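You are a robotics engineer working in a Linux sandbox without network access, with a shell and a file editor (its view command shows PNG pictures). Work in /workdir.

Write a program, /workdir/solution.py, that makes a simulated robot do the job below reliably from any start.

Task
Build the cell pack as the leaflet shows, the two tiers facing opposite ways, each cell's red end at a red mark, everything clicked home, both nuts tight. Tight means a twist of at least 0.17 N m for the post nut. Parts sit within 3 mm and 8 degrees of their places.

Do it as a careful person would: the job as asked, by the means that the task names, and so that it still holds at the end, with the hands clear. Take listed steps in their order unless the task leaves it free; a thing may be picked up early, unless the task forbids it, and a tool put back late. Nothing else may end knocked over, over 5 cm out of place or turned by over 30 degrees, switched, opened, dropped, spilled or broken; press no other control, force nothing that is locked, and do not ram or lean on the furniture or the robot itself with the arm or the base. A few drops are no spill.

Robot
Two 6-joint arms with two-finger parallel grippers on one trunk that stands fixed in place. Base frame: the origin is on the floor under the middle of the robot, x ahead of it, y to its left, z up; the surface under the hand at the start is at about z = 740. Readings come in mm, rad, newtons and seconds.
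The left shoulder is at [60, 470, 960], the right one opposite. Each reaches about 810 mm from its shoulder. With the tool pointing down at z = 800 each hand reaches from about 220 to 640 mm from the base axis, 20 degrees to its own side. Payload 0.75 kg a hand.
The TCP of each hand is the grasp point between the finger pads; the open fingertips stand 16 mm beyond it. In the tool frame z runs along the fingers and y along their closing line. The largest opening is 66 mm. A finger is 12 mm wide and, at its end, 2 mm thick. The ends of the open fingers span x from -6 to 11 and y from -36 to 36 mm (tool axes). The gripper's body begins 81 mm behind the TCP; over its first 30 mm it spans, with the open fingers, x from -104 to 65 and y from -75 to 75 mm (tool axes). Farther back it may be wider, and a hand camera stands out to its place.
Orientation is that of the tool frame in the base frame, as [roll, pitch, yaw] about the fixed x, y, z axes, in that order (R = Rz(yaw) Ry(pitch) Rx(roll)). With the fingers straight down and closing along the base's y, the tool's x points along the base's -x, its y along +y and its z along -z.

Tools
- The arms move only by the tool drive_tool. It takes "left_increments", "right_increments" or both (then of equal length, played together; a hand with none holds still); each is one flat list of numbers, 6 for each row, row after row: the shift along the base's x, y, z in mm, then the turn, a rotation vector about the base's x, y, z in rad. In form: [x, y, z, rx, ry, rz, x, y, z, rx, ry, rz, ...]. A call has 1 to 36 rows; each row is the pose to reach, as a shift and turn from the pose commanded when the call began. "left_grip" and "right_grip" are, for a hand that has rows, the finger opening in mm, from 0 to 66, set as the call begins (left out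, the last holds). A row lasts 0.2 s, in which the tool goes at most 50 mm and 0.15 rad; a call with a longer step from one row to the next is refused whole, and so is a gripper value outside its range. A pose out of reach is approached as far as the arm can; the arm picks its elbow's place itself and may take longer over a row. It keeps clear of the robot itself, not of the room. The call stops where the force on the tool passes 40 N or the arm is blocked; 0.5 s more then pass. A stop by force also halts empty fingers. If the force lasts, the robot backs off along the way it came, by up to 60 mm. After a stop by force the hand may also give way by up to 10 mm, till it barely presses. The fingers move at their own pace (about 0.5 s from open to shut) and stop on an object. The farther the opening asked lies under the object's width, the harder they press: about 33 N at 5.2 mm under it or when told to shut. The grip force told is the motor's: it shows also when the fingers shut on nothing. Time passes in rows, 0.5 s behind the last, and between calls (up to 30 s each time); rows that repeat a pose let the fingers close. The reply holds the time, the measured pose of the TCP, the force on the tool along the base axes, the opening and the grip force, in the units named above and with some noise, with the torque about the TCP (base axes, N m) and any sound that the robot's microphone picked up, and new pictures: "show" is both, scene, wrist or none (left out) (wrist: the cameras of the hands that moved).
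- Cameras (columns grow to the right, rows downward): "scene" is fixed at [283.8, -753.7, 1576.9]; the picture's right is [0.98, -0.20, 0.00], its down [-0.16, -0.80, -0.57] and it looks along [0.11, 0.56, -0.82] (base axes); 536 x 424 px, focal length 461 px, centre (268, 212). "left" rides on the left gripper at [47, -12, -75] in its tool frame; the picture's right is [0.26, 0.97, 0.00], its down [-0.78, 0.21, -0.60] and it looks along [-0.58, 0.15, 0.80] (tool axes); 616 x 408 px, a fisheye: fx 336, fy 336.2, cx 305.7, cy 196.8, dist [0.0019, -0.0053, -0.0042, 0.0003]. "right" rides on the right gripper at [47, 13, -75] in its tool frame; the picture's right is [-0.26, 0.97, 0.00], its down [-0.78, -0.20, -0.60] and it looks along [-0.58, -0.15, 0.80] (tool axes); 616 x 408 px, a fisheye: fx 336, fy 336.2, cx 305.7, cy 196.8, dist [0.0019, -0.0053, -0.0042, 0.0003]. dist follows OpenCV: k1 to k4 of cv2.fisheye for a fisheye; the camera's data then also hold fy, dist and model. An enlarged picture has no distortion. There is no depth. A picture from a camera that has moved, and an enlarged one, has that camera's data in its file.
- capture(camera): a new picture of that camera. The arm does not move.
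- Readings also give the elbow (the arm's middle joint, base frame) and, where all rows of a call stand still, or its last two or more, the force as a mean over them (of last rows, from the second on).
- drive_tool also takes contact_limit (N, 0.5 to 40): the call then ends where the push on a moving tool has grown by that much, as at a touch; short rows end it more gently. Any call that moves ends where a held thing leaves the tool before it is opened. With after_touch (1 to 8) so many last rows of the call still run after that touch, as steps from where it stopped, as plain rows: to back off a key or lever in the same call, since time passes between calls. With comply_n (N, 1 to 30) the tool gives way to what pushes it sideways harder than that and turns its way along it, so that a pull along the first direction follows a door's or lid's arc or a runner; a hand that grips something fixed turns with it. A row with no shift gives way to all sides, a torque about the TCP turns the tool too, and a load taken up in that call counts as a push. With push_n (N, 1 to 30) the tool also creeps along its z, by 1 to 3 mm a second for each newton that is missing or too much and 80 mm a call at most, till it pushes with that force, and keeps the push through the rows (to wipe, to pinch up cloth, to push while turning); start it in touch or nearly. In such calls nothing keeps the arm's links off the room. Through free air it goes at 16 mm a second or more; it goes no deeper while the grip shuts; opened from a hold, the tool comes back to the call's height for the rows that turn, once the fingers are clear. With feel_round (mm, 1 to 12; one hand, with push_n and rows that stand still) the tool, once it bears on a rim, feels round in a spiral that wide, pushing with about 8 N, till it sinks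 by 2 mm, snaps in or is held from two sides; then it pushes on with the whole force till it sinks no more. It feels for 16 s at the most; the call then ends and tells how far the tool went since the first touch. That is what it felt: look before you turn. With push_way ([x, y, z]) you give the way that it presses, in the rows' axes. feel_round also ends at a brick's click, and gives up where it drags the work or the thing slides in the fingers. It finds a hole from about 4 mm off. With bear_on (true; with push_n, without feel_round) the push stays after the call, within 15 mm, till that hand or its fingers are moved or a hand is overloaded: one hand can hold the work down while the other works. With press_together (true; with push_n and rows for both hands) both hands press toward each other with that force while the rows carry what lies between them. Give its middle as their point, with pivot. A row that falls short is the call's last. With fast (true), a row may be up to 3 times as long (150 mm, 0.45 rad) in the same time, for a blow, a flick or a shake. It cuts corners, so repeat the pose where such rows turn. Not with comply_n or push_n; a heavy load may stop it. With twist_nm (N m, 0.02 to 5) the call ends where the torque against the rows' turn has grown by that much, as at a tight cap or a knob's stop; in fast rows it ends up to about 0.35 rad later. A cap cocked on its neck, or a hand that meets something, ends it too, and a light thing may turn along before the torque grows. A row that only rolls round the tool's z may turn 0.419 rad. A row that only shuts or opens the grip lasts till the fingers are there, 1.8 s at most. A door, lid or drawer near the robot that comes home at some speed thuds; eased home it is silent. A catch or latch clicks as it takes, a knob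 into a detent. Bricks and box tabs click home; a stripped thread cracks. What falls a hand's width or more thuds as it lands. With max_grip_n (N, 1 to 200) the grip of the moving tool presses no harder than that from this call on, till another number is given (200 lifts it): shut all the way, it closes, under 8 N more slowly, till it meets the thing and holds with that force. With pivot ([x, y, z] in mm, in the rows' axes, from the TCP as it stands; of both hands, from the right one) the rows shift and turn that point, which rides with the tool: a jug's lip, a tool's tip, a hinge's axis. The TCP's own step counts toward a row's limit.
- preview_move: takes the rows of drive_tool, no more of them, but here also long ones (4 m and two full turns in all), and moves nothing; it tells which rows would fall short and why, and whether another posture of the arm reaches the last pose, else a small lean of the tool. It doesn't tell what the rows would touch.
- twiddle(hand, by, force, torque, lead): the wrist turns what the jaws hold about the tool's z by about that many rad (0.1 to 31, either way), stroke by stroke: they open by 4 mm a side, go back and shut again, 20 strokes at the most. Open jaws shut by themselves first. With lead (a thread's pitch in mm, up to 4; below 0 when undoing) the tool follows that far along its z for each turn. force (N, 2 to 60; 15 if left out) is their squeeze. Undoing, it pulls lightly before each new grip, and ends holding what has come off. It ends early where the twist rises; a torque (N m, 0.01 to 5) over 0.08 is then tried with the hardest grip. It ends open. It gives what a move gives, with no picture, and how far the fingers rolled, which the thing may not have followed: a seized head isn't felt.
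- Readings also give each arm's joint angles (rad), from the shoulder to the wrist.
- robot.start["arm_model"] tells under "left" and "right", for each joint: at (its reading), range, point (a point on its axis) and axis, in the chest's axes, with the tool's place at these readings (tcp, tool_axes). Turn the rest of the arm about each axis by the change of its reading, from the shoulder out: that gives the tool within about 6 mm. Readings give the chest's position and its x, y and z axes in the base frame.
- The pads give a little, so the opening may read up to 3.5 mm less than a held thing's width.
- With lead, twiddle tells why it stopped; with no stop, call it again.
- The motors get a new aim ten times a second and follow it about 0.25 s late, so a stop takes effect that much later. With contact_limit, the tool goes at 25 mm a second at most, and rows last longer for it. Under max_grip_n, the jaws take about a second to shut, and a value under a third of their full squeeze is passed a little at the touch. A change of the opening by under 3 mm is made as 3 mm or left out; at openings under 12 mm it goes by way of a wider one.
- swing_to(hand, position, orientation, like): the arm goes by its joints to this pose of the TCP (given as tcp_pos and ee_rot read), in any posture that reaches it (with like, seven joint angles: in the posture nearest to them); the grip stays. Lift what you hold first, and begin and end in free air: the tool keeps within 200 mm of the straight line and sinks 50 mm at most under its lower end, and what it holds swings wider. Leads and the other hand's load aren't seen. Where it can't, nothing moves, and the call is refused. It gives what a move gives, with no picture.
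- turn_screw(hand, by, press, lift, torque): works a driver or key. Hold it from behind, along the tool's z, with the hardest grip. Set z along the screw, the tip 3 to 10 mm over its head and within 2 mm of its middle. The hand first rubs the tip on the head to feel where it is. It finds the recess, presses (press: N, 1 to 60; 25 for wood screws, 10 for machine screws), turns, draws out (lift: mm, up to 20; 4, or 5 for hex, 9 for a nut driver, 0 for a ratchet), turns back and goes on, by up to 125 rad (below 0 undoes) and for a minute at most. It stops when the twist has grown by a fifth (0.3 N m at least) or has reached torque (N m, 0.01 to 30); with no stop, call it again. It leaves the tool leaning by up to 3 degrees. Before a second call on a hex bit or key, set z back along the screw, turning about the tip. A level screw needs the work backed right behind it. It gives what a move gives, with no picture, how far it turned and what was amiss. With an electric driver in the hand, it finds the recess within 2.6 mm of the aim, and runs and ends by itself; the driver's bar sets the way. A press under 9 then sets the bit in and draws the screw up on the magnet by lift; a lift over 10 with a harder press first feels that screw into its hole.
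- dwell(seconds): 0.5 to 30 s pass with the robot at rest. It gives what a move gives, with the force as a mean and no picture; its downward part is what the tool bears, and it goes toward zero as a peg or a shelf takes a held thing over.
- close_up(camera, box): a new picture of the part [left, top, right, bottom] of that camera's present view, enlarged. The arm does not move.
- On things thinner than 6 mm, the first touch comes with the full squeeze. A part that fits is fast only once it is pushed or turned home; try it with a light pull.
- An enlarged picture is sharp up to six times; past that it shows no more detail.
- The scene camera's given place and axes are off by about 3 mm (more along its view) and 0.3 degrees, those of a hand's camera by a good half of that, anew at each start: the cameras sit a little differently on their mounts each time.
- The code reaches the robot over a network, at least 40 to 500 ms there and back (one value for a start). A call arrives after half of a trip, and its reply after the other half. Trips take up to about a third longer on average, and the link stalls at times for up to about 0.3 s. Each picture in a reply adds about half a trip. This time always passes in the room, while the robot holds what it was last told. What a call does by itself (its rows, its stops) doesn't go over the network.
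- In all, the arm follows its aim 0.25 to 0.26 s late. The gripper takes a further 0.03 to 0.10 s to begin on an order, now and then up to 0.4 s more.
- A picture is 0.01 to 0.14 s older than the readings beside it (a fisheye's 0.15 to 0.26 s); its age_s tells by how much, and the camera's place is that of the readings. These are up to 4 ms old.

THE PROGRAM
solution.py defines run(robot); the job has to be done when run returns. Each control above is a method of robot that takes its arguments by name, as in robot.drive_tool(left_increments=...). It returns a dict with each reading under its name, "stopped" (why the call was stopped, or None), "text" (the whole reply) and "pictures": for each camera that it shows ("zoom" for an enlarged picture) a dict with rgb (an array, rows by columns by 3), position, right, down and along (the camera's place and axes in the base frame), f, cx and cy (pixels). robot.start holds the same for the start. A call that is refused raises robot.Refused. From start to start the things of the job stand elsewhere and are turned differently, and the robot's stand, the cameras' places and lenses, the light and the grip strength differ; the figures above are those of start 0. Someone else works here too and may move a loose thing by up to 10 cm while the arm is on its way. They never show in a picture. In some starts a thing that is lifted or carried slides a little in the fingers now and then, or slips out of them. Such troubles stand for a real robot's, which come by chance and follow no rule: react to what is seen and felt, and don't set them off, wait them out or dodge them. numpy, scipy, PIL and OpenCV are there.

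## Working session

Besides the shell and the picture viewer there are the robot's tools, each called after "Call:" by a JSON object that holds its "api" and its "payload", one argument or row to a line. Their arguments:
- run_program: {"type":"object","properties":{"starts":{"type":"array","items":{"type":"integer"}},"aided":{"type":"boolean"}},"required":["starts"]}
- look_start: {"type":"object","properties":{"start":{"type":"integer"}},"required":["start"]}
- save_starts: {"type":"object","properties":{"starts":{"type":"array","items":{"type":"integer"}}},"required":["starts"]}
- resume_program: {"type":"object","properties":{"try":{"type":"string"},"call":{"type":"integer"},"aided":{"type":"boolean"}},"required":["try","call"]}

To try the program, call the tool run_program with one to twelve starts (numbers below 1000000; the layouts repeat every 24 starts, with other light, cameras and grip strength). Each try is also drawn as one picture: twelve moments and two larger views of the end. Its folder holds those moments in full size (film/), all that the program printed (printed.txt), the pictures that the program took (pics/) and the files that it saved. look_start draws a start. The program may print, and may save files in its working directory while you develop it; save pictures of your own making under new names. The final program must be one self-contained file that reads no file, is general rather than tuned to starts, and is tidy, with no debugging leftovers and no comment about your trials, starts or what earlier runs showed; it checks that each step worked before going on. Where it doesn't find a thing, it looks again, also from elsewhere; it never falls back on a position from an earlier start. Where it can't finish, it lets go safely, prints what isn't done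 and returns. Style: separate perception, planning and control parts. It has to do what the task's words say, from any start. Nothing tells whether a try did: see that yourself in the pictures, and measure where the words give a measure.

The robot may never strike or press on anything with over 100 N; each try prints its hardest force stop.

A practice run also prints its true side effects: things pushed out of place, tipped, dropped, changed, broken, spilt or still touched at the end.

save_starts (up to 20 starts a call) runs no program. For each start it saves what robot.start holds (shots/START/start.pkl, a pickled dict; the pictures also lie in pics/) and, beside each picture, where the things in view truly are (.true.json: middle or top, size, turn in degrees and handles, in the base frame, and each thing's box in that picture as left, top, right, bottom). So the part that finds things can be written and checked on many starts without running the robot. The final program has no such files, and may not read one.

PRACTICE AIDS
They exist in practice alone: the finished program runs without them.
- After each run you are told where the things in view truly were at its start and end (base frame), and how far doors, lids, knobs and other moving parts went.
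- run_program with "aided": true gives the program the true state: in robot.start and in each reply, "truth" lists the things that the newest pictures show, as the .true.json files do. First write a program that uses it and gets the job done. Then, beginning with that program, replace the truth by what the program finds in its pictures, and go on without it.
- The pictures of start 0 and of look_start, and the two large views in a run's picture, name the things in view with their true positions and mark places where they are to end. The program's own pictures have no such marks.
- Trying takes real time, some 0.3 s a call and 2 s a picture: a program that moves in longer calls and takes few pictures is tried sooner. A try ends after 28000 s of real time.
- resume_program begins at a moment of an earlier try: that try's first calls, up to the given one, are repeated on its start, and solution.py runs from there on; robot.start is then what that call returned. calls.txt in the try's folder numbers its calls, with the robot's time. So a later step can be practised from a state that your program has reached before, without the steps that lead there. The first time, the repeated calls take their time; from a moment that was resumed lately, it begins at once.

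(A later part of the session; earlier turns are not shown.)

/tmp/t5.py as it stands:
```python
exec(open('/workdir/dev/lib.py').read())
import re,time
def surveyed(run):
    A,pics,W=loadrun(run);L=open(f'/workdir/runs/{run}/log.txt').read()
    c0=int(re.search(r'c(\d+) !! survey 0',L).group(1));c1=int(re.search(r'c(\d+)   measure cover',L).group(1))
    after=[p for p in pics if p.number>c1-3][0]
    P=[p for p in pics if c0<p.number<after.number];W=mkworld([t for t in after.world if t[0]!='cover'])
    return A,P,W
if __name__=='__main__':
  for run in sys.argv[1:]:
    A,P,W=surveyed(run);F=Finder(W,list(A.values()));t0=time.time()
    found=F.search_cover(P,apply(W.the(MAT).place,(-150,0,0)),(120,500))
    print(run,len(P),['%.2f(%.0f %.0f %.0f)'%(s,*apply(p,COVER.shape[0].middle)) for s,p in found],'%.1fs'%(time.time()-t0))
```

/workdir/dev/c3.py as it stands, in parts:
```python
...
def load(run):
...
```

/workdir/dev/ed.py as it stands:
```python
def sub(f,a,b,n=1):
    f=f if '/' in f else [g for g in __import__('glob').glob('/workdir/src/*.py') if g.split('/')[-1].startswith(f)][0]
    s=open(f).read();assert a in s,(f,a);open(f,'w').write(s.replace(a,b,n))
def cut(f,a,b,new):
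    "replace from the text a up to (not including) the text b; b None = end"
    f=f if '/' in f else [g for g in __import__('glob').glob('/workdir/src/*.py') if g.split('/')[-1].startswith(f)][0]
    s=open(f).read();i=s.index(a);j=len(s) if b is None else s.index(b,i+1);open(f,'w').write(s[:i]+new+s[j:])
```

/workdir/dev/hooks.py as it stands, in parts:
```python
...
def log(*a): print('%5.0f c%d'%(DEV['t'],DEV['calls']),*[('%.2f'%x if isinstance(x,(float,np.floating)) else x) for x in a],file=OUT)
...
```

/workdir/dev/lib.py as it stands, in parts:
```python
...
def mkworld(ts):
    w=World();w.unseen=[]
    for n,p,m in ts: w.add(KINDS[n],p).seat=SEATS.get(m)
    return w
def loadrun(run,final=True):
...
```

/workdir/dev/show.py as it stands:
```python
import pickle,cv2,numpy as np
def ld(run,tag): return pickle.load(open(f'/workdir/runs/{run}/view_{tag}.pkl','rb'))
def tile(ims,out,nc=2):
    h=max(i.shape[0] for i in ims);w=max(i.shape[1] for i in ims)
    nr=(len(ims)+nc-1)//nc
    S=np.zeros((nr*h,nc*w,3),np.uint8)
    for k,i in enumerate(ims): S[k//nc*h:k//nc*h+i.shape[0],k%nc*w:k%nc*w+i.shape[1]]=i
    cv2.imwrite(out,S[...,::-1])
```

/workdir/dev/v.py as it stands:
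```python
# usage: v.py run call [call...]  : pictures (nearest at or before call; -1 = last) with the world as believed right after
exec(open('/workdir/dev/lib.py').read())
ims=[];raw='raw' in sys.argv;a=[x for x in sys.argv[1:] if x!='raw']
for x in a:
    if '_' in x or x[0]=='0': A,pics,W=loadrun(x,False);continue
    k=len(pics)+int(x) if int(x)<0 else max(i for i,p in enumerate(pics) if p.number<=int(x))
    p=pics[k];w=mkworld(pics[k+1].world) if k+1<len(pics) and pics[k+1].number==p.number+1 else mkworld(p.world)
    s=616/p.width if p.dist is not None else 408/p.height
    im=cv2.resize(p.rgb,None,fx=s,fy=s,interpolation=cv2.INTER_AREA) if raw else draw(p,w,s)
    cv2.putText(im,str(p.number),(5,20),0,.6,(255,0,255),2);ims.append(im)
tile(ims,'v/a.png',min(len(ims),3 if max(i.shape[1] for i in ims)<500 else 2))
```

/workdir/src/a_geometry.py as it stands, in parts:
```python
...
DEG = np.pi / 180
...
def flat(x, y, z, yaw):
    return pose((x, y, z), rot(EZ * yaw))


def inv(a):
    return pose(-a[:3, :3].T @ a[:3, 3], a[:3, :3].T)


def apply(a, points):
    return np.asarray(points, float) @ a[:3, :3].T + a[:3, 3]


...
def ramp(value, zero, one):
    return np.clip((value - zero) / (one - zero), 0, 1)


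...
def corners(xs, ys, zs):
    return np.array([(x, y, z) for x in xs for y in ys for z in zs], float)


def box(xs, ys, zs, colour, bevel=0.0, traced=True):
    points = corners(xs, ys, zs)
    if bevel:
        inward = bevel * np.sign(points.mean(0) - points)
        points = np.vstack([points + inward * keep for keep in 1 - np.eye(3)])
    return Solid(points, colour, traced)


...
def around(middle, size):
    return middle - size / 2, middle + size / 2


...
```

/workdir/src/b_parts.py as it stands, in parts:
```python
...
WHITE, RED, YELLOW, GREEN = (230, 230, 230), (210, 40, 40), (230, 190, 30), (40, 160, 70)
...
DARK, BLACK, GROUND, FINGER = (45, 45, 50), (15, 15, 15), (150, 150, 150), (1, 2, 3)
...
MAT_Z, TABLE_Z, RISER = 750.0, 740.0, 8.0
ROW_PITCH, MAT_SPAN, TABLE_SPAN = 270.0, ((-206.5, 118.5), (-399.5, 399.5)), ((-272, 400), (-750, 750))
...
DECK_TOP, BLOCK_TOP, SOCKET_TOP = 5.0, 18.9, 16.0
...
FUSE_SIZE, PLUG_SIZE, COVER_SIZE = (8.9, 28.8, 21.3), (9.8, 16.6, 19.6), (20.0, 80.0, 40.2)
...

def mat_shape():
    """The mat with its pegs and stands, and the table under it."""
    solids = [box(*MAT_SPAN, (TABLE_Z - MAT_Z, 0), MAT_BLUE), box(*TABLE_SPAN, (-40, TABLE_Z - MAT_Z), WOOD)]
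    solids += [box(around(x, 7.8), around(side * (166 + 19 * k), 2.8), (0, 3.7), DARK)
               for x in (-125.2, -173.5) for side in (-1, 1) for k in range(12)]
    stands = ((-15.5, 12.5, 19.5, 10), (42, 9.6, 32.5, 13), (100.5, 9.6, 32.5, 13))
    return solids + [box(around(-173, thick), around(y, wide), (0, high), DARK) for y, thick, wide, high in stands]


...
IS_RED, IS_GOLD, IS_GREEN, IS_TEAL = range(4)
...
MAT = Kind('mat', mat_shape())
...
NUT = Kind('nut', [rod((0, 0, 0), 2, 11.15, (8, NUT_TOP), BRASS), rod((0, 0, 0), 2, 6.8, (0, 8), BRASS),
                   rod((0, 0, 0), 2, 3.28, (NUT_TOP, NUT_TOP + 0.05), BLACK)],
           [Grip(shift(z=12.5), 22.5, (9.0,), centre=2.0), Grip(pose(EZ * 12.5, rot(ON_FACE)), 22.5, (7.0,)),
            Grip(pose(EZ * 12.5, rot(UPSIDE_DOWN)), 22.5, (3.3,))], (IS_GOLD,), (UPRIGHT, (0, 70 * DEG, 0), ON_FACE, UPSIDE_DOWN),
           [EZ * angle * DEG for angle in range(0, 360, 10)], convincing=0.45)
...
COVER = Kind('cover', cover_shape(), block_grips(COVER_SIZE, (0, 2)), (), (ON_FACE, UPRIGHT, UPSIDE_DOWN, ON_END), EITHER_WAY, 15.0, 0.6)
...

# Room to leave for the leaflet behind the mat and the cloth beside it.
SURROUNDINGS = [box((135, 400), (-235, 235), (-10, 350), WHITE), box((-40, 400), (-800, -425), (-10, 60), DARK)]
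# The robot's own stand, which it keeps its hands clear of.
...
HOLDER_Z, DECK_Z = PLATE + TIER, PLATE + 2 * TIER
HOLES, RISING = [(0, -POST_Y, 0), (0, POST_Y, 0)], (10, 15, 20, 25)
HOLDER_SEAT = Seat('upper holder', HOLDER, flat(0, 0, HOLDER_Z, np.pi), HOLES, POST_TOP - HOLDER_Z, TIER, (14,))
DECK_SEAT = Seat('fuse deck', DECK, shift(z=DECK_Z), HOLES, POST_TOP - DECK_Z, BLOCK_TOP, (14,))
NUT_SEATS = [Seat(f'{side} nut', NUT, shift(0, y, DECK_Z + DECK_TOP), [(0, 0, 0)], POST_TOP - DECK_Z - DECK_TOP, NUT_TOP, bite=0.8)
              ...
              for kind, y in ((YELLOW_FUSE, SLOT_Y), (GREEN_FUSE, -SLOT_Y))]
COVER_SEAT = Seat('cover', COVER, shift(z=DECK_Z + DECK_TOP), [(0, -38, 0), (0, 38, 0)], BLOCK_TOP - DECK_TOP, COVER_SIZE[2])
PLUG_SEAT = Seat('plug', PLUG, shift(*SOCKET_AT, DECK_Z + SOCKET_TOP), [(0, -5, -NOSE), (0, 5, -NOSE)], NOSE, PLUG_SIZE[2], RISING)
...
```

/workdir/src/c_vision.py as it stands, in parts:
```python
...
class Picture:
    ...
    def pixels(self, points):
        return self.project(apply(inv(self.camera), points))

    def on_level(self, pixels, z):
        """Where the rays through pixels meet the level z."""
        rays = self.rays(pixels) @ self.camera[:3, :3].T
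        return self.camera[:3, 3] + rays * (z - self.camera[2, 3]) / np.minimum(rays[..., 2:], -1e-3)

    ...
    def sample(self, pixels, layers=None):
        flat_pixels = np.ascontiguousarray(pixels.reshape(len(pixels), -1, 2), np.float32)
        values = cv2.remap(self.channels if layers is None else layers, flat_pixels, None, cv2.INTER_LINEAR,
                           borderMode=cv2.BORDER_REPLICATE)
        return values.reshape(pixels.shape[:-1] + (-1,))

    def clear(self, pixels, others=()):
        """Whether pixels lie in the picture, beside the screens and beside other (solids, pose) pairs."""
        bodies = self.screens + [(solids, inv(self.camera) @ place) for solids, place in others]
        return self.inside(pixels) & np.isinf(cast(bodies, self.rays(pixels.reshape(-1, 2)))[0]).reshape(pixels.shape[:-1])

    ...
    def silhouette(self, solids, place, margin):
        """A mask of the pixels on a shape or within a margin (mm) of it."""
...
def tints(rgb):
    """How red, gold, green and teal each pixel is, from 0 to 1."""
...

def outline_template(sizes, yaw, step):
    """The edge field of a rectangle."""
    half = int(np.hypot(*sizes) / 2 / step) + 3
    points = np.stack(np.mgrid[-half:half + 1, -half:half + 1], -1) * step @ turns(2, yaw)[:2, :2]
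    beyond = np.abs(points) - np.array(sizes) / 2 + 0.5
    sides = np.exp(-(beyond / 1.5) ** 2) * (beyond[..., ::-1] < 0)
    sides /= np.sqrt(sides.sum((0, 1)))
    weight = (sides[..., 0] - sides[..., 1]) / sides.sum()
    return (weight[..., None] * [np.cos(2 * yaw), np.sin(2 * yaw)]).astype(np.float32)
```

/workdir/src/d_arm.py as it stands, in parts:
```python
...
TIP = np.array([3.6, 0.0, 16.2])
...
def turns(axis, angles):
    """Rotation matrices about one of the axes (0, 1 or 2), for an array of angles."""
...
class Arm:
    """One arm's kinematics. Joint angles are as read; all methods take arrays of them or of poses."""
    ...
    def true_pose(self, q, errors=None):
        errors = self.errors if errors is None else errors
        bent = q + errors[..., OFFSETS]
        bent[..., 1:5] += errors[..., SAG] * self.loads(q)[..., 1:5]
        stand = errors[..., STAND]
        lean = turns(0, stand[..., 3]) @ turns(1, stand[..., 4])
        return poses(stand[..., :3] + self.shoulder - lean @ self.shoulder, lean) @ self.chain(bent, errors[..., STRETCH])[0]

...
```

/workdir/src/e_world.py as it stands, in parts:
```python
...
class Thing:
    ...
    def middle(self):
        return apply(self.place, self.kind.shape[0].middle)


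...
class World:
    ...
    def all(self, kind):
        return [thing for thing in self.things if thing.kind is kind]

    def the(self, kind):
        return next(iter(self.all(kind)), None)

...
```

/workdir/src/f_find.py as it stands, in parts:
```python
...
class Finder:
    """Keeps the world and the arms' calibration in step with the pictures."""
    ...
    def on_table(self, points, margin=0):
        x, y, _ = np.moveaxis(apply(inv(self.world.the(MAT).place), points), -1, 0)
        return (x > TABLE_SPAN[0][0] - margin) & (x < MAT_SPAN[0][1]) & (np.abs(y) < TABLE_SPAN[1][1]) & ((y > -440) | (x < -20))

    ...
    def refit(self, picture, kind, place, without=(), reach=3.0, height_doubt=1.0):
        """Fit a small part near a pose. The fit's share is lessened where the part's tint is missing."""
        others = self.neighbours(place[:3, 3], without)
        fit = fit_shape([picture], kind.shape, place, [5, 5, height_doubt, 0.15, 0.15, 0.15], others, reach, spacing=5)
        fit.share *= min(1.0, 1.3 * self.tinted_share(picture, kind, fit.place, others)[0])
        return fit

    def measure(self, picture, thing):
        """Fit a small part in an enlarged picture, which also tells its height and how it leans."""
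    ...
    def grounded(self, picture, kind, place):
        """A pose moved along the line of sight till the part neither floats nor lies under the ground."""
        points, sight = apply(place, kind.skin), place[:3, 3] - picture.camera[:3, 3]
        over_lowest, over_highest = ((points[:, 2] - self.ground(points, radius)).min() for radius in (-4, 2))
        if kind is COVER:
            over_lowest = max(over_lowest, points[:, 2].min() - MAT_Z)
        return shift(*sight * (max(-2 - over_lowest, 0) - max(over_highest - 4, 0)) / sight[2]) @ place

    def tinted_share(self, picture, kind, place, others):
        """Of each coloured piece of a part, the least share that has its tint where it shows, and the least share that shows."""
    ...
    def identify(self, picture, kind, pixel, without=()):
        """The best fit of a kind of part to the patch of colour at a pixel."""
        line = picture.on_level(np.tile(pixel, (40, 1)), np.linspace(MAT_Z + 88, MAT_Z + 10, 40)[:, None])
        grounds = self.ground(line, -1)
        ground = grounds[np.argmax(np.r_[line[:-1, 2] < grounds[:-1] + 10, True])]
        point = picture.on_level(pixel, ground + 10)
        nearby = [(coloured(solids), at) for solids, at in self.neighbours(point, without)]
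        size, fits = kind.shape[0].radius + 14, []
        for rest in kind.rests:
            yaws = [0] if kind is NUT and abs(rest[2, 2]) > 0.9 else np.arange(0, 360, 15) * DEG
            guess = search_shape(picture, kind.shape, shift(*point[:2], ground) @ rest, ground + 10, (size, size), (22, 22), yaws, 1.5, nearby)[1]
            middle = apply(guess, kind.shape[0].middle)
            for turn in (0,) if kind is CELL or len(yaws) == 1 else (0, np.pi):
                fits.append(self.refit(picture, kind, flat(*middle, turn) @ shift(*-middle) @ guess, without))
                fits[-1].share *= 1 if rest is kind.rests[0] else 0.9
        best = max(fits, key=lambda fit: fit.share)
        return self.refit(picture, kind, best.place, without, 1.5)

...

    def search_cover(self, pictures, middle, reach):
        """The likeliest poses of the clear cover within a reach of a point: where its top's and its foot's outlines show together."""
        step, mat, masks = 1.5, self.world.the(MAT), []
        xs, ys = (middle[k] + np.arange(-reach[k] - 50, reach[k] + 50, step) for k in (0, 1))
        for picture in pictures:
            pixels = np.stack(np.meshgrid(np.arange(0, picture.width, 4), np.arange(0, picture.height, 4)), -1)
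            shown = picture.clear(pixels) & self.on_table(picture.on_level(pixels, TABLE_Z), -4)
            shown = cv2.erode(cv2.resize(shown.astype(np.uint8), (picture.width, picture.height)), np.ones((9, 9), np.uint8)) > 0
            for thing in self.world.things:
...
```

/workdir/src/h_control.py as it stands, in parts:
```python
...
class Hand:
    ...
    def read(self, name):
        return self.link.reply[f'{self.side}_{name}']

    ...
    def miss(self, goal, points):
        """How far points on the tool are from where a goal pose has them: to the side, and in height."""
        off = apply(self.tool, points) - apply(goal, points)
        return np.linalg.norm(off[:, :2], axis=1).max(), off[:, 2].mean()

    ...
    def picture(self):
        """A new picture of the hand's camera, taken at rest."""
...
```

View /workdir/v/a.png

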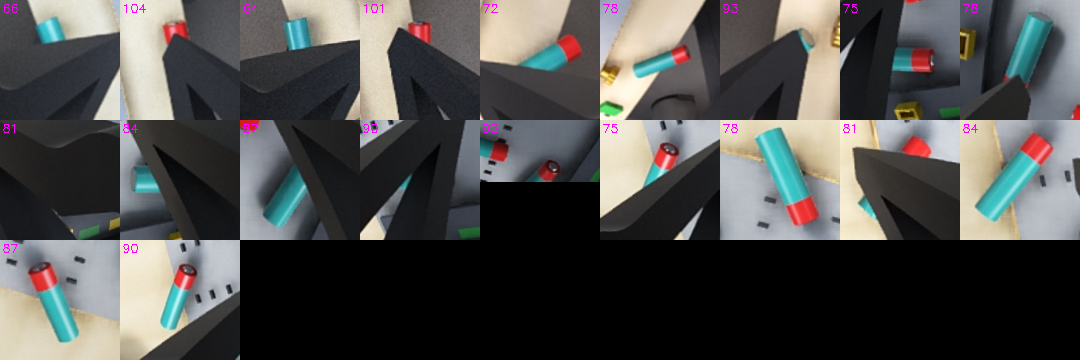

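```bash
cd /workdir; f(){ awk "/checkpoint $2/{f=1} /checkpoint $3/{f=0} f" runs/$1/log.txt | grep -vE "$4" | sed 's/  */ /g' | cut -c1-120; }; f 041_start2 "green fuse" "cover" "xx" | head -18;  f 041_start2 "cover" "plug" "pack True|seen"; for s in 0 4 19; do echo S$s; f 041_start$s "green fuse" "plug" "pack True|seen|grasp|measure|held|released|sink"; done
```

```text
 1911 c1122 == checkpoint green fuse
 1911 c1122 approach r cove(418 -107 772 y91 e0) cost 0.84 tilts 23 23 w 20.00 32.00 to cover
 1918 c1126 measure cover 0.92 147 [-1.68 -0.43 -0.13 -0.96 1.9 0.25]
 1918 c1126 seen [-1.68 -0.43 -0.13 -0.96 1.9 0.25] ok
 1922 c1128 grasp miss [-0.12 -1.21 -1.68 0.12 0.03 0.09] gap 20.00 12.30
 1930 c1135 held 0.77 47 [ 0.01 -0. 0.01 -0.06 -0.61 0.16]
 1932 c1136 pack True [-0.74 -0.25 -1.47 -0.02 -0.06 0.03] [498.47 -7.68 749.27]
 1937 c1140 unsteady 2
 1937 c1141 held 0.81 46 [ 0.01 -0.01 0.01 -0.04 0.06 0.02]
 1939 c1143 unsteady 2
 1939 c1143 pack True [-0.31 0.07 0.18 -0.01 0. -0.06] [498.15 -7.62 749.46]
 1949 c1151 align 1.54 -> 0.74 in 8, above 2.4
 1951 c1152 sink 9.35 [ 0.34 1.05 -1.08] F [-15.8, -11.8, 5.9]
 1954 c1154 press 7 [0.62 2.04 5.81] from [0.98 2.04 6.27]
 1962 c1155 STOPPED drive_tool stopped in row 2 (right hand): it sank and bears again, or is held from two sides; the co
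 1962 c1155 text ['the right tool went since the first touch: [0.2, 0.8, -2.0]']
 1963 c1156 !feel [ 0.15 5.19 -4.48 1.15 -0.53 0.21]
 1966 c1159 held 0.73 37 [-0.44 0.31 0.02 -0.05 -1.96 1.47]
 2088 c1234 == checkpoint cover
 2088 c1234 approach r plug(415 -227 755 y-7 e29) cost 2.44 tilts 45 45 w 16.60 28.60 to plug
 2096 c1238 measure plug 0.98 179 [-0.66 -1.8 1.28 -0.34 0.02 -0.14]
 2100 c1240 grasp miss [ 1.48 -0.36 -0.79 0.08 -0.05 -0.15] gap 15.80 33.80
 2111 c1246 held 0.89 77 [0.15 0.17 0.49 0.28 0.15 0.04]
 2116 c1250 held 0.91 81 [-0.07 -0.05 0.15 0.15 -0.09 0.06]
 2120 c1252 align 1.24 -> 0.22 in 1, above 5.2
 2122 c1253 sink 12.15 [ -1.12 -1.64 -10.02] F [-3.9, -7.3, 4.7]
 2124 c1256 held 1.00 78 [ 0.01 0.05 -0.07 -0.12 -0.06 -0.03]
 2124 c1256 enter plug 0.00 [2.37 2.3 ] 
 2133 c1261 press 25 [-0.08 -0.03 2.76] from [0.31 0.01 2.34]
 2134 c1262 released plug(471 -64 832 y90 e40) in pack [-28.03 -56.19 71.36 1.01 0.3 -0.37] gap 28.80
 2141 c1267 align 0.53 -> 0.53 in 0, above 7.1
 2142 c1268 sink 9.08 [-0.52 -0.25 -6.72] F [2.7, 3.1, 6.1]
 2153 c1274 STOPPED drive_tool stopped in row 5 (right hand): the force on the tool passed its limit at 40 N (the readin
 2154 c1275 press 34 [-1.9 -0.37 2.95] from [0.03 0.43 2.36]
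 2167 c1283 seated plug 0.52 75 [ 0.03 -0.26 1.97 0.1 0.16 0.04]
 2167 c1283 FAILED the plug does not sit in its place
 2176 c1289 approach r plug(471 -64 831 y90 e40) cost 0.05 tilts 8 8 w 9.80 21.80 to plug
 2183 c1293 measure plug 0.96 119 [-0.2 -0.25 1.28 -0.57 0.34 0.12]
 2187 c1295 grasp miss [ 0.29 0.06 -1.36 0.14 0.22 -0.01] gap 8.80 32.80
 2194 c1302 held 0.97 53 [ 0.24 0.16 -0.07 0.43 0.25 0.49]
 2199 c1306 held 0.95 51 [ 0.01 0.02 -0.1 -0. -0.2 -0.02]
 2201 c1308 unsteady 2
 2209 c1314 align 0.67 -> 0.32 in 6, above -0.7
 2210 c1315 sink 6.26 [ 0.1 0.1 -3.82] F [-9.5, -8.9, 2.6]
 2212 c1318 held 1.00 47 [ 0.1 0.09 -0.18 -0.01 -0.13 -0.21]
 2212 c1318 enter plug 0.00 [2.77 2.76] 
 2221 c1323 press 25 [-0.04 0.34 3. ] from [0.06 0.33 2.76]
 2222 c1324 released plug(470 -64 832 y90 e40) in pack [-28.12 -55.72 71.6 0.37 -0.53 -0.11] gap 21.80
 2237 c1330 align 1.15 -> 1.15 in 0, above 4.5
 2238 c1331 sink 6.46 [-0.23 0.13 -4.27] F [-9.2, -10.8, 2.7]
 2247 c1336 text ['heard: snap']
 2248 c1337 press 30 [-0.82 -1.08 1.25] from [-0.12 -0.26 2.19]
S0
 2252 c1244 == checkpoint green fuse
 2252 c1244 approach r cove(384 -13 763 y-100 e0) cost 3.76 tilts 45 45 w 40.20 52.20 to [ 470.1 -156. 790. ]
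 2297 c1266 approach r cove(448 -157 789 y-3 e0) cost 2.10 tilts 52 38 w 20.00 32.00 to cover
 2328 c1279 unsteady 2
 2346 c1293 align 2.92 -> 1.04 in 8, above 13.1
 2352 c1296 press 7 [-0.85 -3.34 -6.63] from [-0.46 0.14 3.87]
 2354 c1299 enter cover 0.00 [2.07 1.9 ] 
 2367 c1305 align 0.93 -> 0.93 in 0, above 4.0
 2376 c1310 text ['heard: snap']
 2378 c1311 press 26 [-0.93 -0.44 1.69] from [ 0.12 -0.21 3.07]
 2380 c1313 == checkpoint cover
 2380 c1313 approach r plug(348 -182 757 y-90 e36) cost 2.68 tilts 29 60 w 16.60 28.60 to plug
 2410 c1327 unsteady 2
 2419 c1334 unsteady 2
 2428 c1340 align 2.06 -> 0.05 in 6, above 9.3
 2433 c1343 press 7 [-0.93 -0.41 -0.14] from [-0.43 0.24 3.87]
 2436 c1346 enter plug 0.00 [2.11 2.1 ] 
 2444 c1350 text ['heard: snap']
 2445 c1351 press 25 [-0.73 0.41 0.86] from [-0.37 0.15 2.1 ]
S4
 1860 c1224 == checkpoint green fuse
 1860 c1224 approach r cove(282 -87 749 y-90 e0) cost 3.67 tilts 45 45 w 40.20 52.20 to [ 414. -135.9 790. ]
 1900 c1245 approach r cove(415 -158 791 y140 e0) cost 2.09 tilts 52 38 w 20.00 32.00 to cover
 1944 c1273 align 2.80 -> 0.83 in 8, above 6.6
 1948 c1277 enter cover 0.00 [3.22 1.3 ] 
 1961 c1286 align 1.55 -> 0.55 in 3, above 7.6
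 1964 c1288 text ['heard: snap']
 1965 c1289 press 12 [-0.16 0.11 2.78] from [0.25 0.47 3.14]
 1967 c1291 == checkpoint cover
 1967 c1291 approach r plug(452 -225 755 y168 e33) cost 3.77 tilts 24 67 w 16.60 28.60 to plug
 2011 c1316 align 1.58 -> 0.29 in 6, above 7.8
 2015 c1320 enter plug 0.00 [1.77 1.73] 
 2020 c1323 text ['heard: snap']
 2021 c1324 press 20 [-0.55 -0.22 0.77] from [-0.45 -0.23 1.75]
S19
 2406 c1416 == checkpoint green fuse
 2406 c1416 approach r cove(280 -254 751 y-90 e0) cost 4.02 tilts 45 45 w 40.20 52.20 to [390. -20.1 790. ]
 2446 c1436 approach l cove(388 -3 783 y55 e0) cost 2.44 tilts 46 45 w 20.00 32.00 to cover
 2461 c1442 unsteady 2
 2486 c1457 unsteady 2
 2498 c1467 align 1.77 -> 0.55 in 8, above 9.2
 2503 c1471 enter cover 0.00 [2.31 1.13] 
 2518 c1480 align 1.62 -> 0.57 in 2, above 1.0
 2523 c1483 text ['heard: snap']
 2524 c1484 press 17 [-2.54 1.4 1.54] from [-0.11 -0.87 2.24]
 2527 c1486 == checkpoint cover
 2527 c1486 approach r plug(375 -91 756 y-150 e26) cost 2.72 tilts 29 60 w 16.60 28.60 to plug
 2574 c1512 align 2.72 -> 0.34 in 6, above 7.4
 2578 c1516 enter plug 0.00 [2.32 2.33] 
 2586 c1520 text ['heard: snap']
 2587 c1521 press 25 [-0.62 0.66 -0.01] from [-0.07 0.33 2.33]
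```

```bash
cd /workdir; f(){ awk "/checkpoint $2/{f=1} /checkpoint $3/{f=0} f" runs/$1/log.txt | grep -vE "$4" | sed 's/  */ /g' | cut -c1-120; }; f 041_start19 "left nut" "right nut" "pack True|seen|unsteady" | head -48; python3 dev/v.py 041_start19 822 826 830 843 851 885
```

```text
 1421 c816 == checkpoint left nut
 1421 c816 approach r nut(305 -125 753 y176 e20) cost 2.43 tilts 25 45 w 22.50 34.50 to [ 402. -144. 750.]
 1432 c822 measure nut 0.30 167 [-0.78 0.25 0.11 14.01 -0.65 -5.04]
 1432 c822 !! clarify nut(305 -125 753 y176 e20)
 1440 c826 measure nut 0.68 124 [ 0.16 0.28 -0.33 -21.36 0.86 7.76]
 1440 c826 approach r nut(305 -124 753 y-133 e20) cost 2.44 tilts 25 45 w 22.50 34.50 to [ 402. -144. 750.]
 1449 c830 measure nut 0.30 172 [ -0.76 -0.04 0.18 -17.53 0.5 6.9 ]
 1449 c830 !! clarify nut(305 -124 753 y-133 e20)
 1456 c835 measure nut 0.38 142 [ -0.64 -0.09 0.44 -23.45 0.96 9.06]
 1464 c839 measure nut 0.75 117 [ 0.13 -0.2 0.23 -4.08 -0.12 1.53]
 1464 c839 approach r nut(305 -125 753 y-127 e20) cost 2.52 tilts 25 45 w 22.50 34.50 to [ 402. -144. 750.]
 1472 c843 measure nut 0.34 168 [ -0.83 0.3 -0.11 29.7 -0.79 -10.5 ]
 1472 c843 !! clarify nut(305 -125 753 y-127 e20)
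 1480 c847 measure nut 0.73 138 [-0.29 -0.02 -0.02 -1.51 0.32 0.7 ]
 1480 c847 approach r nut(305 -125 753 y-125 e20) cost 2.42 tilts 25 45 w 22.50 34.50 to [ 402. -144. 750.]
 1488 c851 measure nut 0.30 175 [-0.81 0.34 0.31 24.95 -1.05 -9.02]
 1488 c851 !! clarify nut(305 -125 753 y-125 e20)
 1496 c855 measure nut 0.64 136 [ 0.2 0.54 0.04 0.9 -0.06 -0.26]
 1496 c855 approach r nut(305 -124 753 y-126 e20) cost 2.43 tilts 25 45 w 22.50 34.50 to [ 402. -144. 750.]
 1503 c859 measure nut 0.31 173 [-0.9 -0.46 -0.05 9.37 -0.41 -3.38]
 1503 c859 !! clarify nut(305 -124 753 y-126 e20)
 1508 c863 measure nut 0.38 148 [ -0.62 -0.1 0.2 37.32 -1.18 -13.72]
 1516 c867 measure nut 0.76 156 [ 0.14 -0.88 0.31 3.23 -0.07 -1.38]
 1516 c867 FAILED the nut keeps lying otherwise than planned
 1527 c873 approach r nut(306 -125 753 y-131 e20) cost 2.45 tilts 25 45 w 22.50 34.50 to [ 402. -144. 750.]
 1533 c877 measure nut 0.27 174 [-1.02 0.53 -0.49 16.74 -0.72 -5.92]
 1533 c877 !! clarify nut(306 -125 753 y-131 e20)
 1542 c881 measure nut 0.76 144 [-0.23 0.27 -0.29 6.49 -0.27 -2.39]
 1542 c881 approach r nut(305 -125 753 y-142 e20) cost 2.43 tilts 25 45 w 22.50 34.50 to [ 402. -144. 750.]
 1550 c885 measure nut 0.27 178 [-1.02 0.27 0. 14.26 -0.7 -5.01]
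 1550 c885 !! clarify nut(305 -125 753 y-142 e20)
 1558 c889 measure nut 0.61 130 [ 0.07 0.36 -0.2 -0.13 -0.04 0.17]
 1558 c889 approach r nut(305 -124 753 y-141 e20) cost 2.44 tilts 25 45 w 22.50 34.50 to [ 402. -144. 750.]
 1564 c893 measure nut 0.36 167 [-0.77 -0.18 0.13 16.77 -0.56 -6.1 ]
 1572 c897 grasp miss [-0.47 -0.29 -0.36 -0.04 -0.03 -0.07] gap 22.90 32.40
 1587 c905 held 0.83 166 [ 0.46 0. -0.15 0.38 -0.31 0.04]
 1591 c907 sink 9.39 [ 0.23 -0.23 -2.8 ] F [-5.6, -3.9, 13.0]
 1593 c909 released nut(402 -145 763 y1 e20) in pack [ -87.03 -136.8 0.73 -0.98 0.05 0.63] gap 34.80
 1596 c911 approach r nut(402 -145 763 y1 e20) cost 0.00 tilts 1 0 w 22.50 34.50 to right nut
 1608 c916 measure nut 0.56 122 [-0.06 0.21 0.54 0.66 0.42 -6.48]
 1615 c918 grasp miss [ 0. -0.44 -1.62 0.09 0.01 -0.18] gap 22.30 33.10
 1634 c926 held 0.81 159 [ 0.01 -0.03 -0.12 0.39 -0.36 -0.18]
 1639 c930 held 0.81 164 [-0.06 -0. 0.02 0. -0.16 -0.17]
 1650 c939 align 2.79 -> 0.16 in 8, above 2.0
 1652 c940 sink 9.00 [ 0.15 0.26 -1.57] F [1.0, 0.5, 9.8]
 1655 c942 press 7 [-1.21 0.24 4.26] from [0.38 0.57 5.43]
 1667 c943 STOPPED drive_tool stopped in row 2 (right hand): the force on the tool passed its limit at 40 N (the reading
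 1667 c943 text ['the right tool went since the first touch: [1.3, 0.3, -2.6]']
```

View /workdir/v/a.png

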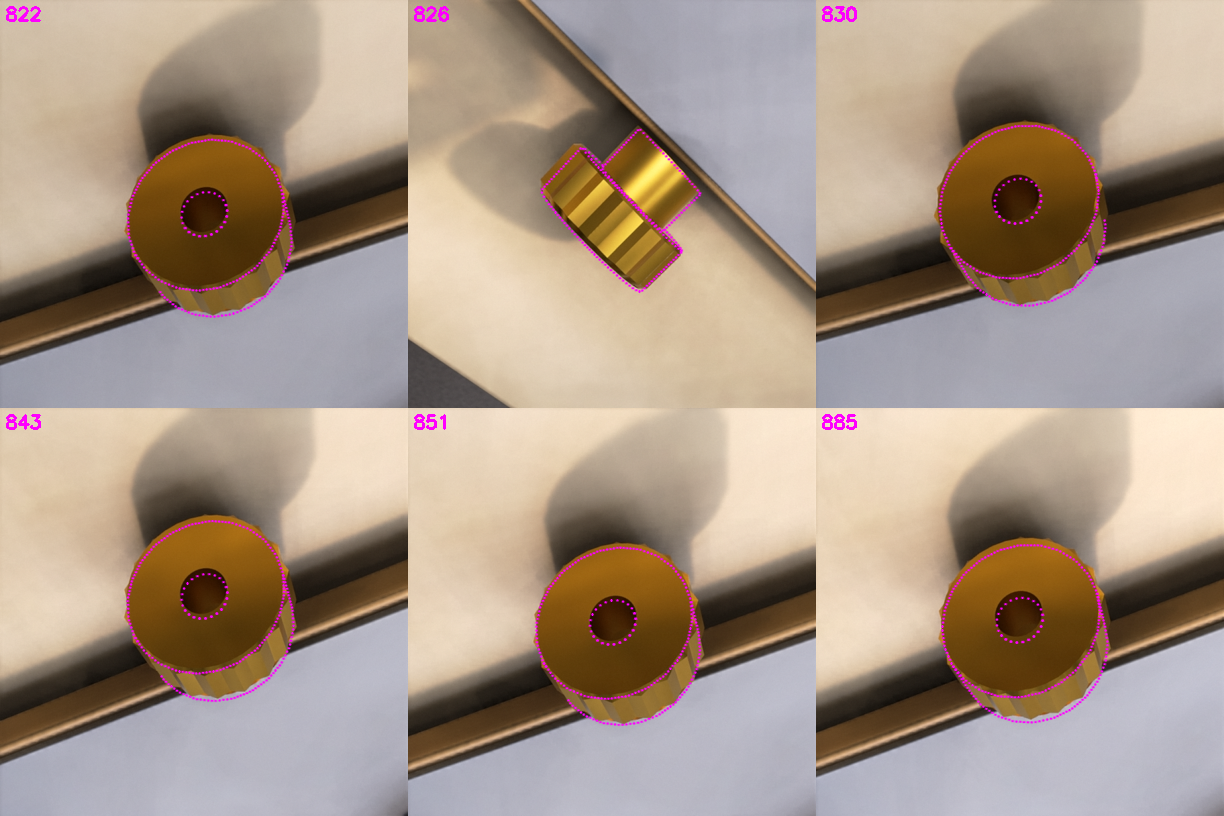

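```bash
cd /workdir; grep -n "^def tints" -A16 src/*.py | cut -d- -f3- ; cat > /tmp/t8.py <<'E'
exec(open('/workdir/dev/lib.py').read())
A,pics,W=loadrun('041_start19',False)
for n in (822,826,885):
    p=[p for p in pics if p.number==n][0];w=mkworld(p.world);F=Finder(w,list(A.values()));t=min(w.all(NUT),key=lambda t:np.linalg.norm(t.middle-[305,-125,753]))
    f=F.measure(p,t);print(n,f.share,F.tinted_share(p,NUT,f.place,[]))
    rgb=p.sample(p.pixels(apply(f.place,NUT.cores[0])),p.rgb);print(rgb[::12].round().astype(int).tolist(),tints(rgb[None])[0,::12,IS_GOLD])
    print(p.rgb[20,20],p.rgb[-10,-10],p.rgb[p.height//4,p.width//2])
E
python3 /tmp/t8.py
```

```text
src/c_vision.py:95:def tints(rgb):
    """How red, gold, green and teal each pixel is, from 0 to 1."""
    hue, saturation, value = cv2.split(cv2.cvtColor(np.asarray(rgb, np.float32) / 255, cv2.COLOR_RGB2HSV))
    saturation, wood = saturation * (1 + ramp(value, 0.93, 1)), 0.25 * ramp(hue, 50, 42)
    return ramp(value, 0.1, 0.18)[..., None] * np.stack([
        ramp(np.abs(wrap(hue + 3, 360)), 24, 16) * ramp(saturation, 0.2, 0.4),
        ramp(np.abs(hue - 51), 17, 12) * ramp(saturation - wood, 0.25, 0.4),
        ramp(np.abs(hue - 134), 32, 22) * ramp(saturation, 0.12, 0.3),
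        ramp(np.abs(hue - 184), 18, 12) * ramp(saturation, 0.25, 0.42)], -1).astype(np.float32)


def cast(bodies, rays):
    """For rays from the camera: the depth, colour and normal of the nearest of (solids, pose) pairs."""
    depth = np.full(len(rays), np.inf)
    colour = np.tile(np.array(GROUND, float), (len(rays), 1))
    normal = np.zeros((len(rays), 3))
    for solids, place in bodies:
822 0.30171441511746866 (0.3319284115537737, 1.0)
[[91, 66, 18], [97, 72, 20], [75, 46, 7], [84, 55, 9], [78, 50, 9], [82, 55, 11], [84, 54, 10], [81, 53, 8], [88, 58, 11], [84, 53, 8], [92, 60, 13], [123, 77, 13], [109, 69, 13], [119, 75, 13], [124, 79, 13], [130, 82, 13]] [1.   1.   0.08 0.56 0.33 0.64 0.34 0.6  0.52 0.31 0.34 0.18 0.2  0.22 0.34 0.28]
[210 194 172] [136 133 142] [99 86 71]
826 0.6765899864682005 (0.9404239652137603, 1.0)
[[99, 70, 15], [138, 89, 17], [167, 126, 41], [165, 127, 41], [238, 199, 77], [163, 124, 42], [112, 80, 20], [140, 105, 32], [117, 83, 22], [131, 95, 27], [122, 88, 28], [140, 91, 16], [140, 102, 27], [114, 78, 19], [113, 81, 22], [172, 130, 42]] [1.   0.34 1.   1.   1.   1.   1.   1.   0.91 1.   0.86 0.46 1.   0.65 0.98 1.  ]
[188 169 143] [198 177 149] [53 45 36]
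885 0.27058048258443756 (0.29890193075638766, 1.0)
[[137, 104, 40], [87, 60, 14], [91, 55, 8], [95, 60, 11], [93, 59, 10], [93, 58, 10], [94, 60, 10], [105, 69, 13], [95, 61, 11], [112, 72, 14], [97, 63, 11], [149, 96, 20], [108, 70, 12], [144, 92, 18], [137, 87, 16], [149, 96, 18]] [1.   0.76 0.   0.2  0.28 0.14 0.34 0.5  0.34 0.3  0.46 0.27 0.45 0.25 0.24 0.35]
[242 224 200] [138 132 139] [104  90  76]
```

```bash
cd /workdir; cat > /tmp/t4.py <<'E'
exec(open('/workdir/dev/lib.py').read())
import re
out=[]
for run in sorted(glob.glob('runs/04[01]*')):
    D=pickle.load(open(f'{run}/dev.pkl','rb'));A={};W=mkworld(D['world']);L=open(run+'/log.txt').read()
    for s,(e,g) in D['arms'].items(): A[s]=Arm(s,g);A[s].errors=e
    T={c:(s,q) for c,s,aim,q,*_ in D['trace']}
    for m in re.finditer(r'c(\d+)   grasp miss.*gap ([\d.]+)',L):
        c,g=int(m.group(1)),float(m.group(2))
        if not(15<g<21 or 29.5<g<30.5): continue
        s,q=T[c-(g>25)];t=inv(W.the(MAT).place)@A[s].true_pose(q);p=apply(t,TIP)
        if abs(t[1,1])>0.97 and -185<p[0]<-115 and abs(p[1])>160: out.append((round(p[0]),round(p[2],1),g))
print([tuple(map(float,o)) for o in sorted(out)])
E
python3 /tmp/t4.py
```

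```text
[(-176.0, 7.0, 16.8), (-167.0, 6.0, 16.8), (-160.0, 7.1, 17.0), (-159.0, 5.3, 16.8), (-159.0, 8.1, 16.8), (-152.0, 4.0, 16.8), (-152.0, 4.9, 16.8), (-152.0, 6.5, 17.1), (-151.0, 3.5, 16.9), (-151.0, 4.2, 17.1), (-151.0, 4.8, 17.0), (-151.0, 4.9, 16.9), (-151.0, 5.2, 16.8), (-151.0, 5.5, 16.8), (-151.0, 5.5, 16.8), (-151.0, 5.8, 16.8), (-151.0, 5.8, 16.9), (-151.0, 6.0, 17.0), (-151.0, 6.1, 16.8), (-151.0, 6.1, 16.9), (-151.0, 6.3, 16.8), (-151.0, 6.4, 16.8), (-151.0, 6.5, 16.8), (-150.0, 4.4, 16.8), (-150.0, 4.9, 16.8), (-150.0, 5.6, 16.8), (-150.0, 5.7, 16.8), (-150.0, 5.9, 16.9), (-150.0, 6.4, 16.8), (-150.0, 6.5, 17.0), (-150.0, 6.7, 16.8), (-150.0, 6.9, 16.8), (-150.0, 7.1, 16.6), (-150.0, 7.2, 16.8), (-150.0, 7.8, 16.7), (-150.0, 9.8, 16.7), (-149.0, 6.4, 16.8), (-149.0, 6.9, 17.0), (-149.0, 7.1, 16.8), (-143.0, 6.8, 16.9), (-143.0, 7.7, 16.8), (-140.0, 6.0, 16.8), (-136.0, 4.2, 30.0), (-136.0, 5.3, 30.0), (-135.0, 4.2, 29.9), (-135.0, 4.9, 30.0), (-135.0, 5.8, 16.8), (-135.0, 5.9, 16.9), (-135.0, 6.1, 16.8), (-135.0, 6.1, 30.0), (-135.0, 6.7, 16.8), (-135.0, 6.7, 16.9), (-135.0, 7.1, 16.6), (-135.0, 8.2, 16.8), (-134.0, 4.2, 30.0), (-134.0, 6.6, 17.1), (-128.0, 6.2, 16.9), (-123.0, 7.1, 16.8)]
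```

```bash
cd /workdir; cat > /tmp/e1.py <<'E'
exec(open('/workdir/dev/ed.py').read())
# tints
sub('c',"0.25 * ramp(hue, 50, 42)","0.25 * ramp(hue, 50, 42) + 0.12 * ramp(hue, 39, 35)")
sub('c',"ramp(np.abs(hue - 51), 17, 12)","ramp(np.abs(hue - 48), 20, 15)")
# pegs
sub('b',"""    solids += [box(around(x, 7.8), around(side * (166 + 19 * k), 2.8), (0, 3.7), DARK)
               for x in (-125.2, -173.5) for side in (-1, 1) for k in range(12)]
""","    solids += pegs(7.8, 3.7)\n")
sub('b',"def mat_shape():",'''def pegs(length, height):
    return [box(around(x, length), around(side * (166 + 19 * k), 2.8), (0, height), DARK)
            for x in (-125.2, -173.5) for side in (-1, 1) for k in range(12)]


def mat_shape():''')
sub('b',"""# Room to leave for the leaflet behind the mat and the cloth beside it.
SURROUNDINGS = [box((135, 400), (-235, 235), (-10, 350), WHITE), box((-40, 400), (-800, -425), (-10, 60), DARK)]""",
"""# Room to leave for the leaflet behind the mat, the cloth beside it and the pegs on it.
SURROUNDINGS = [box((135, 400), (-235, 235), (-10, 350), WHITE), box((-40, 400), (-800, -425), (-10, 60), DARK)] + pegs(12, 6.5)""")
sub('b',"(10, 15, 20, 25)","(6, 11, 16, 21)")
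sub('b',"TIER, (14,))","TIER, (6,))");sub('b',"BLOCK_TOP, (14,))","BLOCK_TOP, (6,))")
sub('b',"BLOCK_TOP - DECK_TOP, COVER_SIZE[2])","BLOCK_TOP - DECK_TOP, COVER_SIZE[2], bite=6.0)")
# cover search
cut('c',"def outline_template",None,'''def haze_field(picture, grounds, grid):
    """On a level grid, how much bluer a picture is than the bare `grounds` (masks) are; and how well each point shows."""
    pixels = picture.pixels(grid)
    rgb = picture.sample(pixels, cv2.blur(picture.rgb, (3, 3))) + 5.0
    blue, haze, known = np.log(rgb[..., 2] / rgb[..., 0]), np.zeros(grid.shape[:2]), np.zeros(grid.shape[:2])
    worth = picture.inside(pixels, 4) * ramp(np.linalg.norm(grid - picture.camera[:3, 3], axis=-1), 450, 250)
    for ground in grounds:
        over = (picture.sample(pixels, ground.astype(np.float32))[..., 0] > 0.99) & (worth > 0)
        if over.sum() > 400:
            haze[over], known[over] = np.clip(blue[over] - np.median(blue[over]), -0.05, 0.12), worth[over]
    return (haze * known)[..., None].astype(np.float32), known.astype(np.float32)


def rectangle_template(sizes, yaw, step):
    """The edge field of a rectangle, and its haze against its surroundings."""
    half = int((np.hypot(*sizes) / 2 + 14) / step)
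    points = np.stack(np.mgrid[-half:half + 1, -half:half + 1], -1) * step @ turns(2, yaw)[:2, :2]
    beyond = np.abs(points) - np.array(sizes) / 2 + 0.5
    sides = np.exp(-(beyond / 1.5) ** 2) * (beyond[..., ::-1] < 0)
    sides /= np.sqrt(sides.sum((0, 1)))
    weight = (sides[..., 0] - sides[..., 1]) / sides.sum()
    inside, outside = beyond.max(-1) < 0, np.abs(beyond.max(-1) - 10) < 4
    haze = 2 * (inside / inside.sum() - 0.7 * outside / outside.sum())
    return np.dstack([weight * np.cos(2 * yaw), weight * np.sin(2 * yaw), haze]).astype(np.float32)
''')
cut('f',"    def search_cover",None,'''    def bare_grounds(self, picture):
        """Masks of the pixels that show no known thing: over the table and mat together, over the mat, and over the table."""
        mat, size = self.world.the(MAT), (picture.width, picture.height)
        pixels = np.stack(np.meshgrid(np.arange(1.5, picture.width, 4), np.arange(1.5, picture.height, 4)), -1)
        shown = picture.clear(pixels) & self.on_table(picture.on_level(pixels, TABLE_Z), -4)
        on_mat = self.ground(picture.on_level(pixels, MAT_Z - 4)) > TABLE_Z
        free = cv2.dilate(tints(picture.rgb)[..., (IS_GREEN, IS_TEAL)].max(2), np.ones((5, 5))) < 0.7
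        for thing in self.world.things:
            if thing.kind is not COVER:
                free &= ~picture.silhouette(thing.kind.shape[2:] if thing is mat else thing.kind.shape, thing.place, 3.5)
        return [free & (cv2.erode(cv2.resize(mask.astype(np.uint8), size), np.ones((9, 9), np.uint8)) > 0)
                for mask in (shown, shown & on_mat, shown & ~on_mat)]

    def search_cover(self, pictures, middle, reach):
        """The likeliest poses of the clear cover within a reach of a point: where its bluish haze and its outlines show together."""
        step, masks, found = 1.5, [self.bare_grounds(picture) for picture in pictures], []
        xs, ys = (middle[k] + np.arange(-reach[k] - 50, reach[k] + 50, step) for k in (0, 1))

        @lru_cache(maxsize=None)
        def field(of, level):
            grid = np.stack(np.broadcast_arrays(xs[:, None], ys, level), -1)
            fields, worths = zip(*(of(picture, shown[0] if of is edge_field else shown[1:], grid) for picture, shown in zip(pictures, masks)))
            return sum(fields) / (sum(worths) + 0.7)[..., None]

        for rest, ground in product(COVER.rests[:2] + COVER.rests[3:], (MAT_Z, TABLE_Z)):
            sizes, yaws = np.abs(rest[:3, :3]) @ COVER_SIZE, np.arange(0, 180, 4) * DEG
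            seen = np.dstack([field(edge_field, ground + sizes[2]) + 0.7 * field(edge_field, ground), field(haze_field, MAT_Z + 6)])
            best, turned = np.zeros(seen.shape[:2], np.float32), np.zeros(seen.shape[:2])
            for yaw in yaws:
                template = rectangle_template(sizes[:2], yaw, step)
                match = sum(cv2.filter2D(seen[..., k], -1, template[..., k], borderType=cv2.BORDER_CONSTANT) for k in range(3))
                best, turned = np.maximum(best, match), np.where(match > best, yaw, turned)
            for _ in range(2):
                row, column = np.unravel_index(best.argmax(), best.shape)
                place = flat(xs[row], ys[column], ground, turned[row, column]) @ rest
                points = apply(place, COVER.skin)
                if 0.15 < np.mean(np.abs(self.ground(points) - ground) < 5):
                    found.append((best[row, column], place))
                best[np.hypot(xs[:, None] - xs[row], ys - ys[column]) < 60] = 0
        return sorted(found, key=lambda pair: -pair[0])

    def open_ground(self, depth):
        """Spots where a loose part may lie, from left to right, between the table's front edge and a depth behind it."""
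        spots = apply(self.world.the(MAT).place, corners(TABLE_SPAN[0][0] + np.arange(5, depth, 30), np.arange(-540, 541, 30), [0]))
        spots = spots[self.on_table(spots) & (self.ground(spots, 20) <= MAT_Z)]
        return spots[np.argsort(-spots[:, 1])]

    @staticmethod
    def shows_well(picture, spots):
        """Whether a picture would show the whole of a part at each spot."""
        ring = spots[:, None] + 27 * turns(2, np.arange(6) * np.pi / 3)[:, :, 0]
        return picture.clear(picture.pixels(ring)).all(1) & (np.linalg.norm(spots - picture.camera[:3, 3], axis=1) < 330)
''')
sub('f',"return self.refit(picture, kind, best.place, without, 1.5)","return self.refit(picture, kind, self.grounded(picture, kind, best.place), without, 1.5)")
E
python3 /tmp/e1.py; python3 /tmp/t5.py 041_start{0,1,2,4,6,8,10,19} 040_start3 | cut -c1-175; grep -n "def clear" -A12 src/c_vision.py;  grep -n "def silhouette" -A14 src/c_vision.py
```

```text
041_start0 16 ['0.56(386 -12 760)', '0.35(392 -12 770)', '0.25(381 -41 790)', '0.20(510 -509 770)', '0.20(389 19 790)', '0.18(336 -477 760)', '0.18(335 -425 750)'] 11.4s
041_start1 8 ['0.53(404 -10 760)', '0.30(404 -7 770)', '0.24(374 -9 790)', '0.20(353 -309 760)', '0.20(352 -307 750)', '0.17(529 -352 780)', '0.14(514 -333 770)'] 8.5s
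041_start2 16 ['0.51(417 -107 770)', '0.32(426 -109 760)', '0.28(417 -91 790)', '0.15(438 -496 770)', '0.13(345 -379 760)', '0.13(510 -496 760)', '0.12(530 -514 780)', '0.11(4
041_start4 8 ['0.41(427 -167 760)', '0.33(420 -171 770)', '0.22(441 -192 790)', '0.17(289 -380 750)', '0.14(331 133 780)', '0.14(333 160 770)'] 9.6s
041_start6 16 ['0.55(467 195 760)', '0.31(474 191 770)', '0.26(452 171 790)', '0.20(486 221 790)', '0.19(380 -309 760)', '0.19(377 -307 750)', '0.17(534 -342 770)', '0.13(525 
041_start8 16 ['0.41(303 -164 750)', '0.29(315 -163 760)', '0.23(305 -185 780)', '0.23(308 269 750)', '0.18(314 262 760)', '0.18(518 -437 770)', '0.15(314 244 780)'] 12.0s
041_start10 16 ['0.31(326 69 750)', '0.27(373 408 750)', '0.25(376 -311 760)', '0.21(335 69 760)', '0.21(335 42 780)', '0.20(397 436 770)', '0.19(374 436 790)', '0.19(392 438 
041_start19 16 ['0.65(407 -3 760)', '0.37(401 -8 770)', '0.26(390 1 790)', '0.22(294 87 750)', '0.21(501 -419 770)', '0.15(528 -420 790)'] 11.9s
040_start3 16 ['0.42(431 60 760)', '0.30(426 60 770)', '0.23(426 75 790)', '0.20(342 -271 760)', '0.19(342 -270 750)', '0.17(512 -349 770)', '0.12(513 -349 790)', '0.11(326 35
66:    def clear(self, pixels, others=()):
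67-        """Whether pixels lie in the picture, beside the screens and beside other (solids, pose) pairs."""
68-        bodies = self.screens + [(solids, inv(self.camera) @ place) for solids, place in others]
69-        return self.inside(pixels) & np.isinf(cast(bodies, self.rays(pixels.reshape(-1, 2)))[0]).reshape(pixels.shape[:-1])
70-
71-    def scale(self, point):
72-        """Pixels for each mm at a point."""
73-        return self.focal[0] / np.linalg.norm(point - self.camera[:3, 3])
74-
75-    def silhouette(self, solids, place, margin):
76-        """A mask of the pixels on a shape or within a margin (mm) of it."""
77-        mask = np.zeros((self.height, self.width), np.uint8)
78-        for solid in solids:
75:    def silhouette(self, solids, place, margin):
76-        """A mask of the pixels on a shape or within a margin (mm) of it."""
77-        mask = np.zeros((self.height, self.width), np.uint8)
78-        for solid in solids:
79-            ends = solid.edges[:, :2]
80-            points = apply(place, np.linspace(ends[:, 0], ends[:, 1], int(solid.radius / 12) + 2).reshape(-1, 3))
81-            points = points[(points - self.camera[:3, 3]) @ self.camera[:3, 2] > 10]
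82-            if len(points):
83-                outline = cv2.convexHull(np.clip(self.pixels(points), -2000, 3000).round().astype(np.int32))
84-                cv2.fillConvexPoly(mask, outline, 1)
85-                if margin:
86-                    cv2.polylines(mask, [outline], True, 1, int(2 * margin * self.scale(points.mean(0))) + 1)
87-        return mask > 0
88-
89-
```

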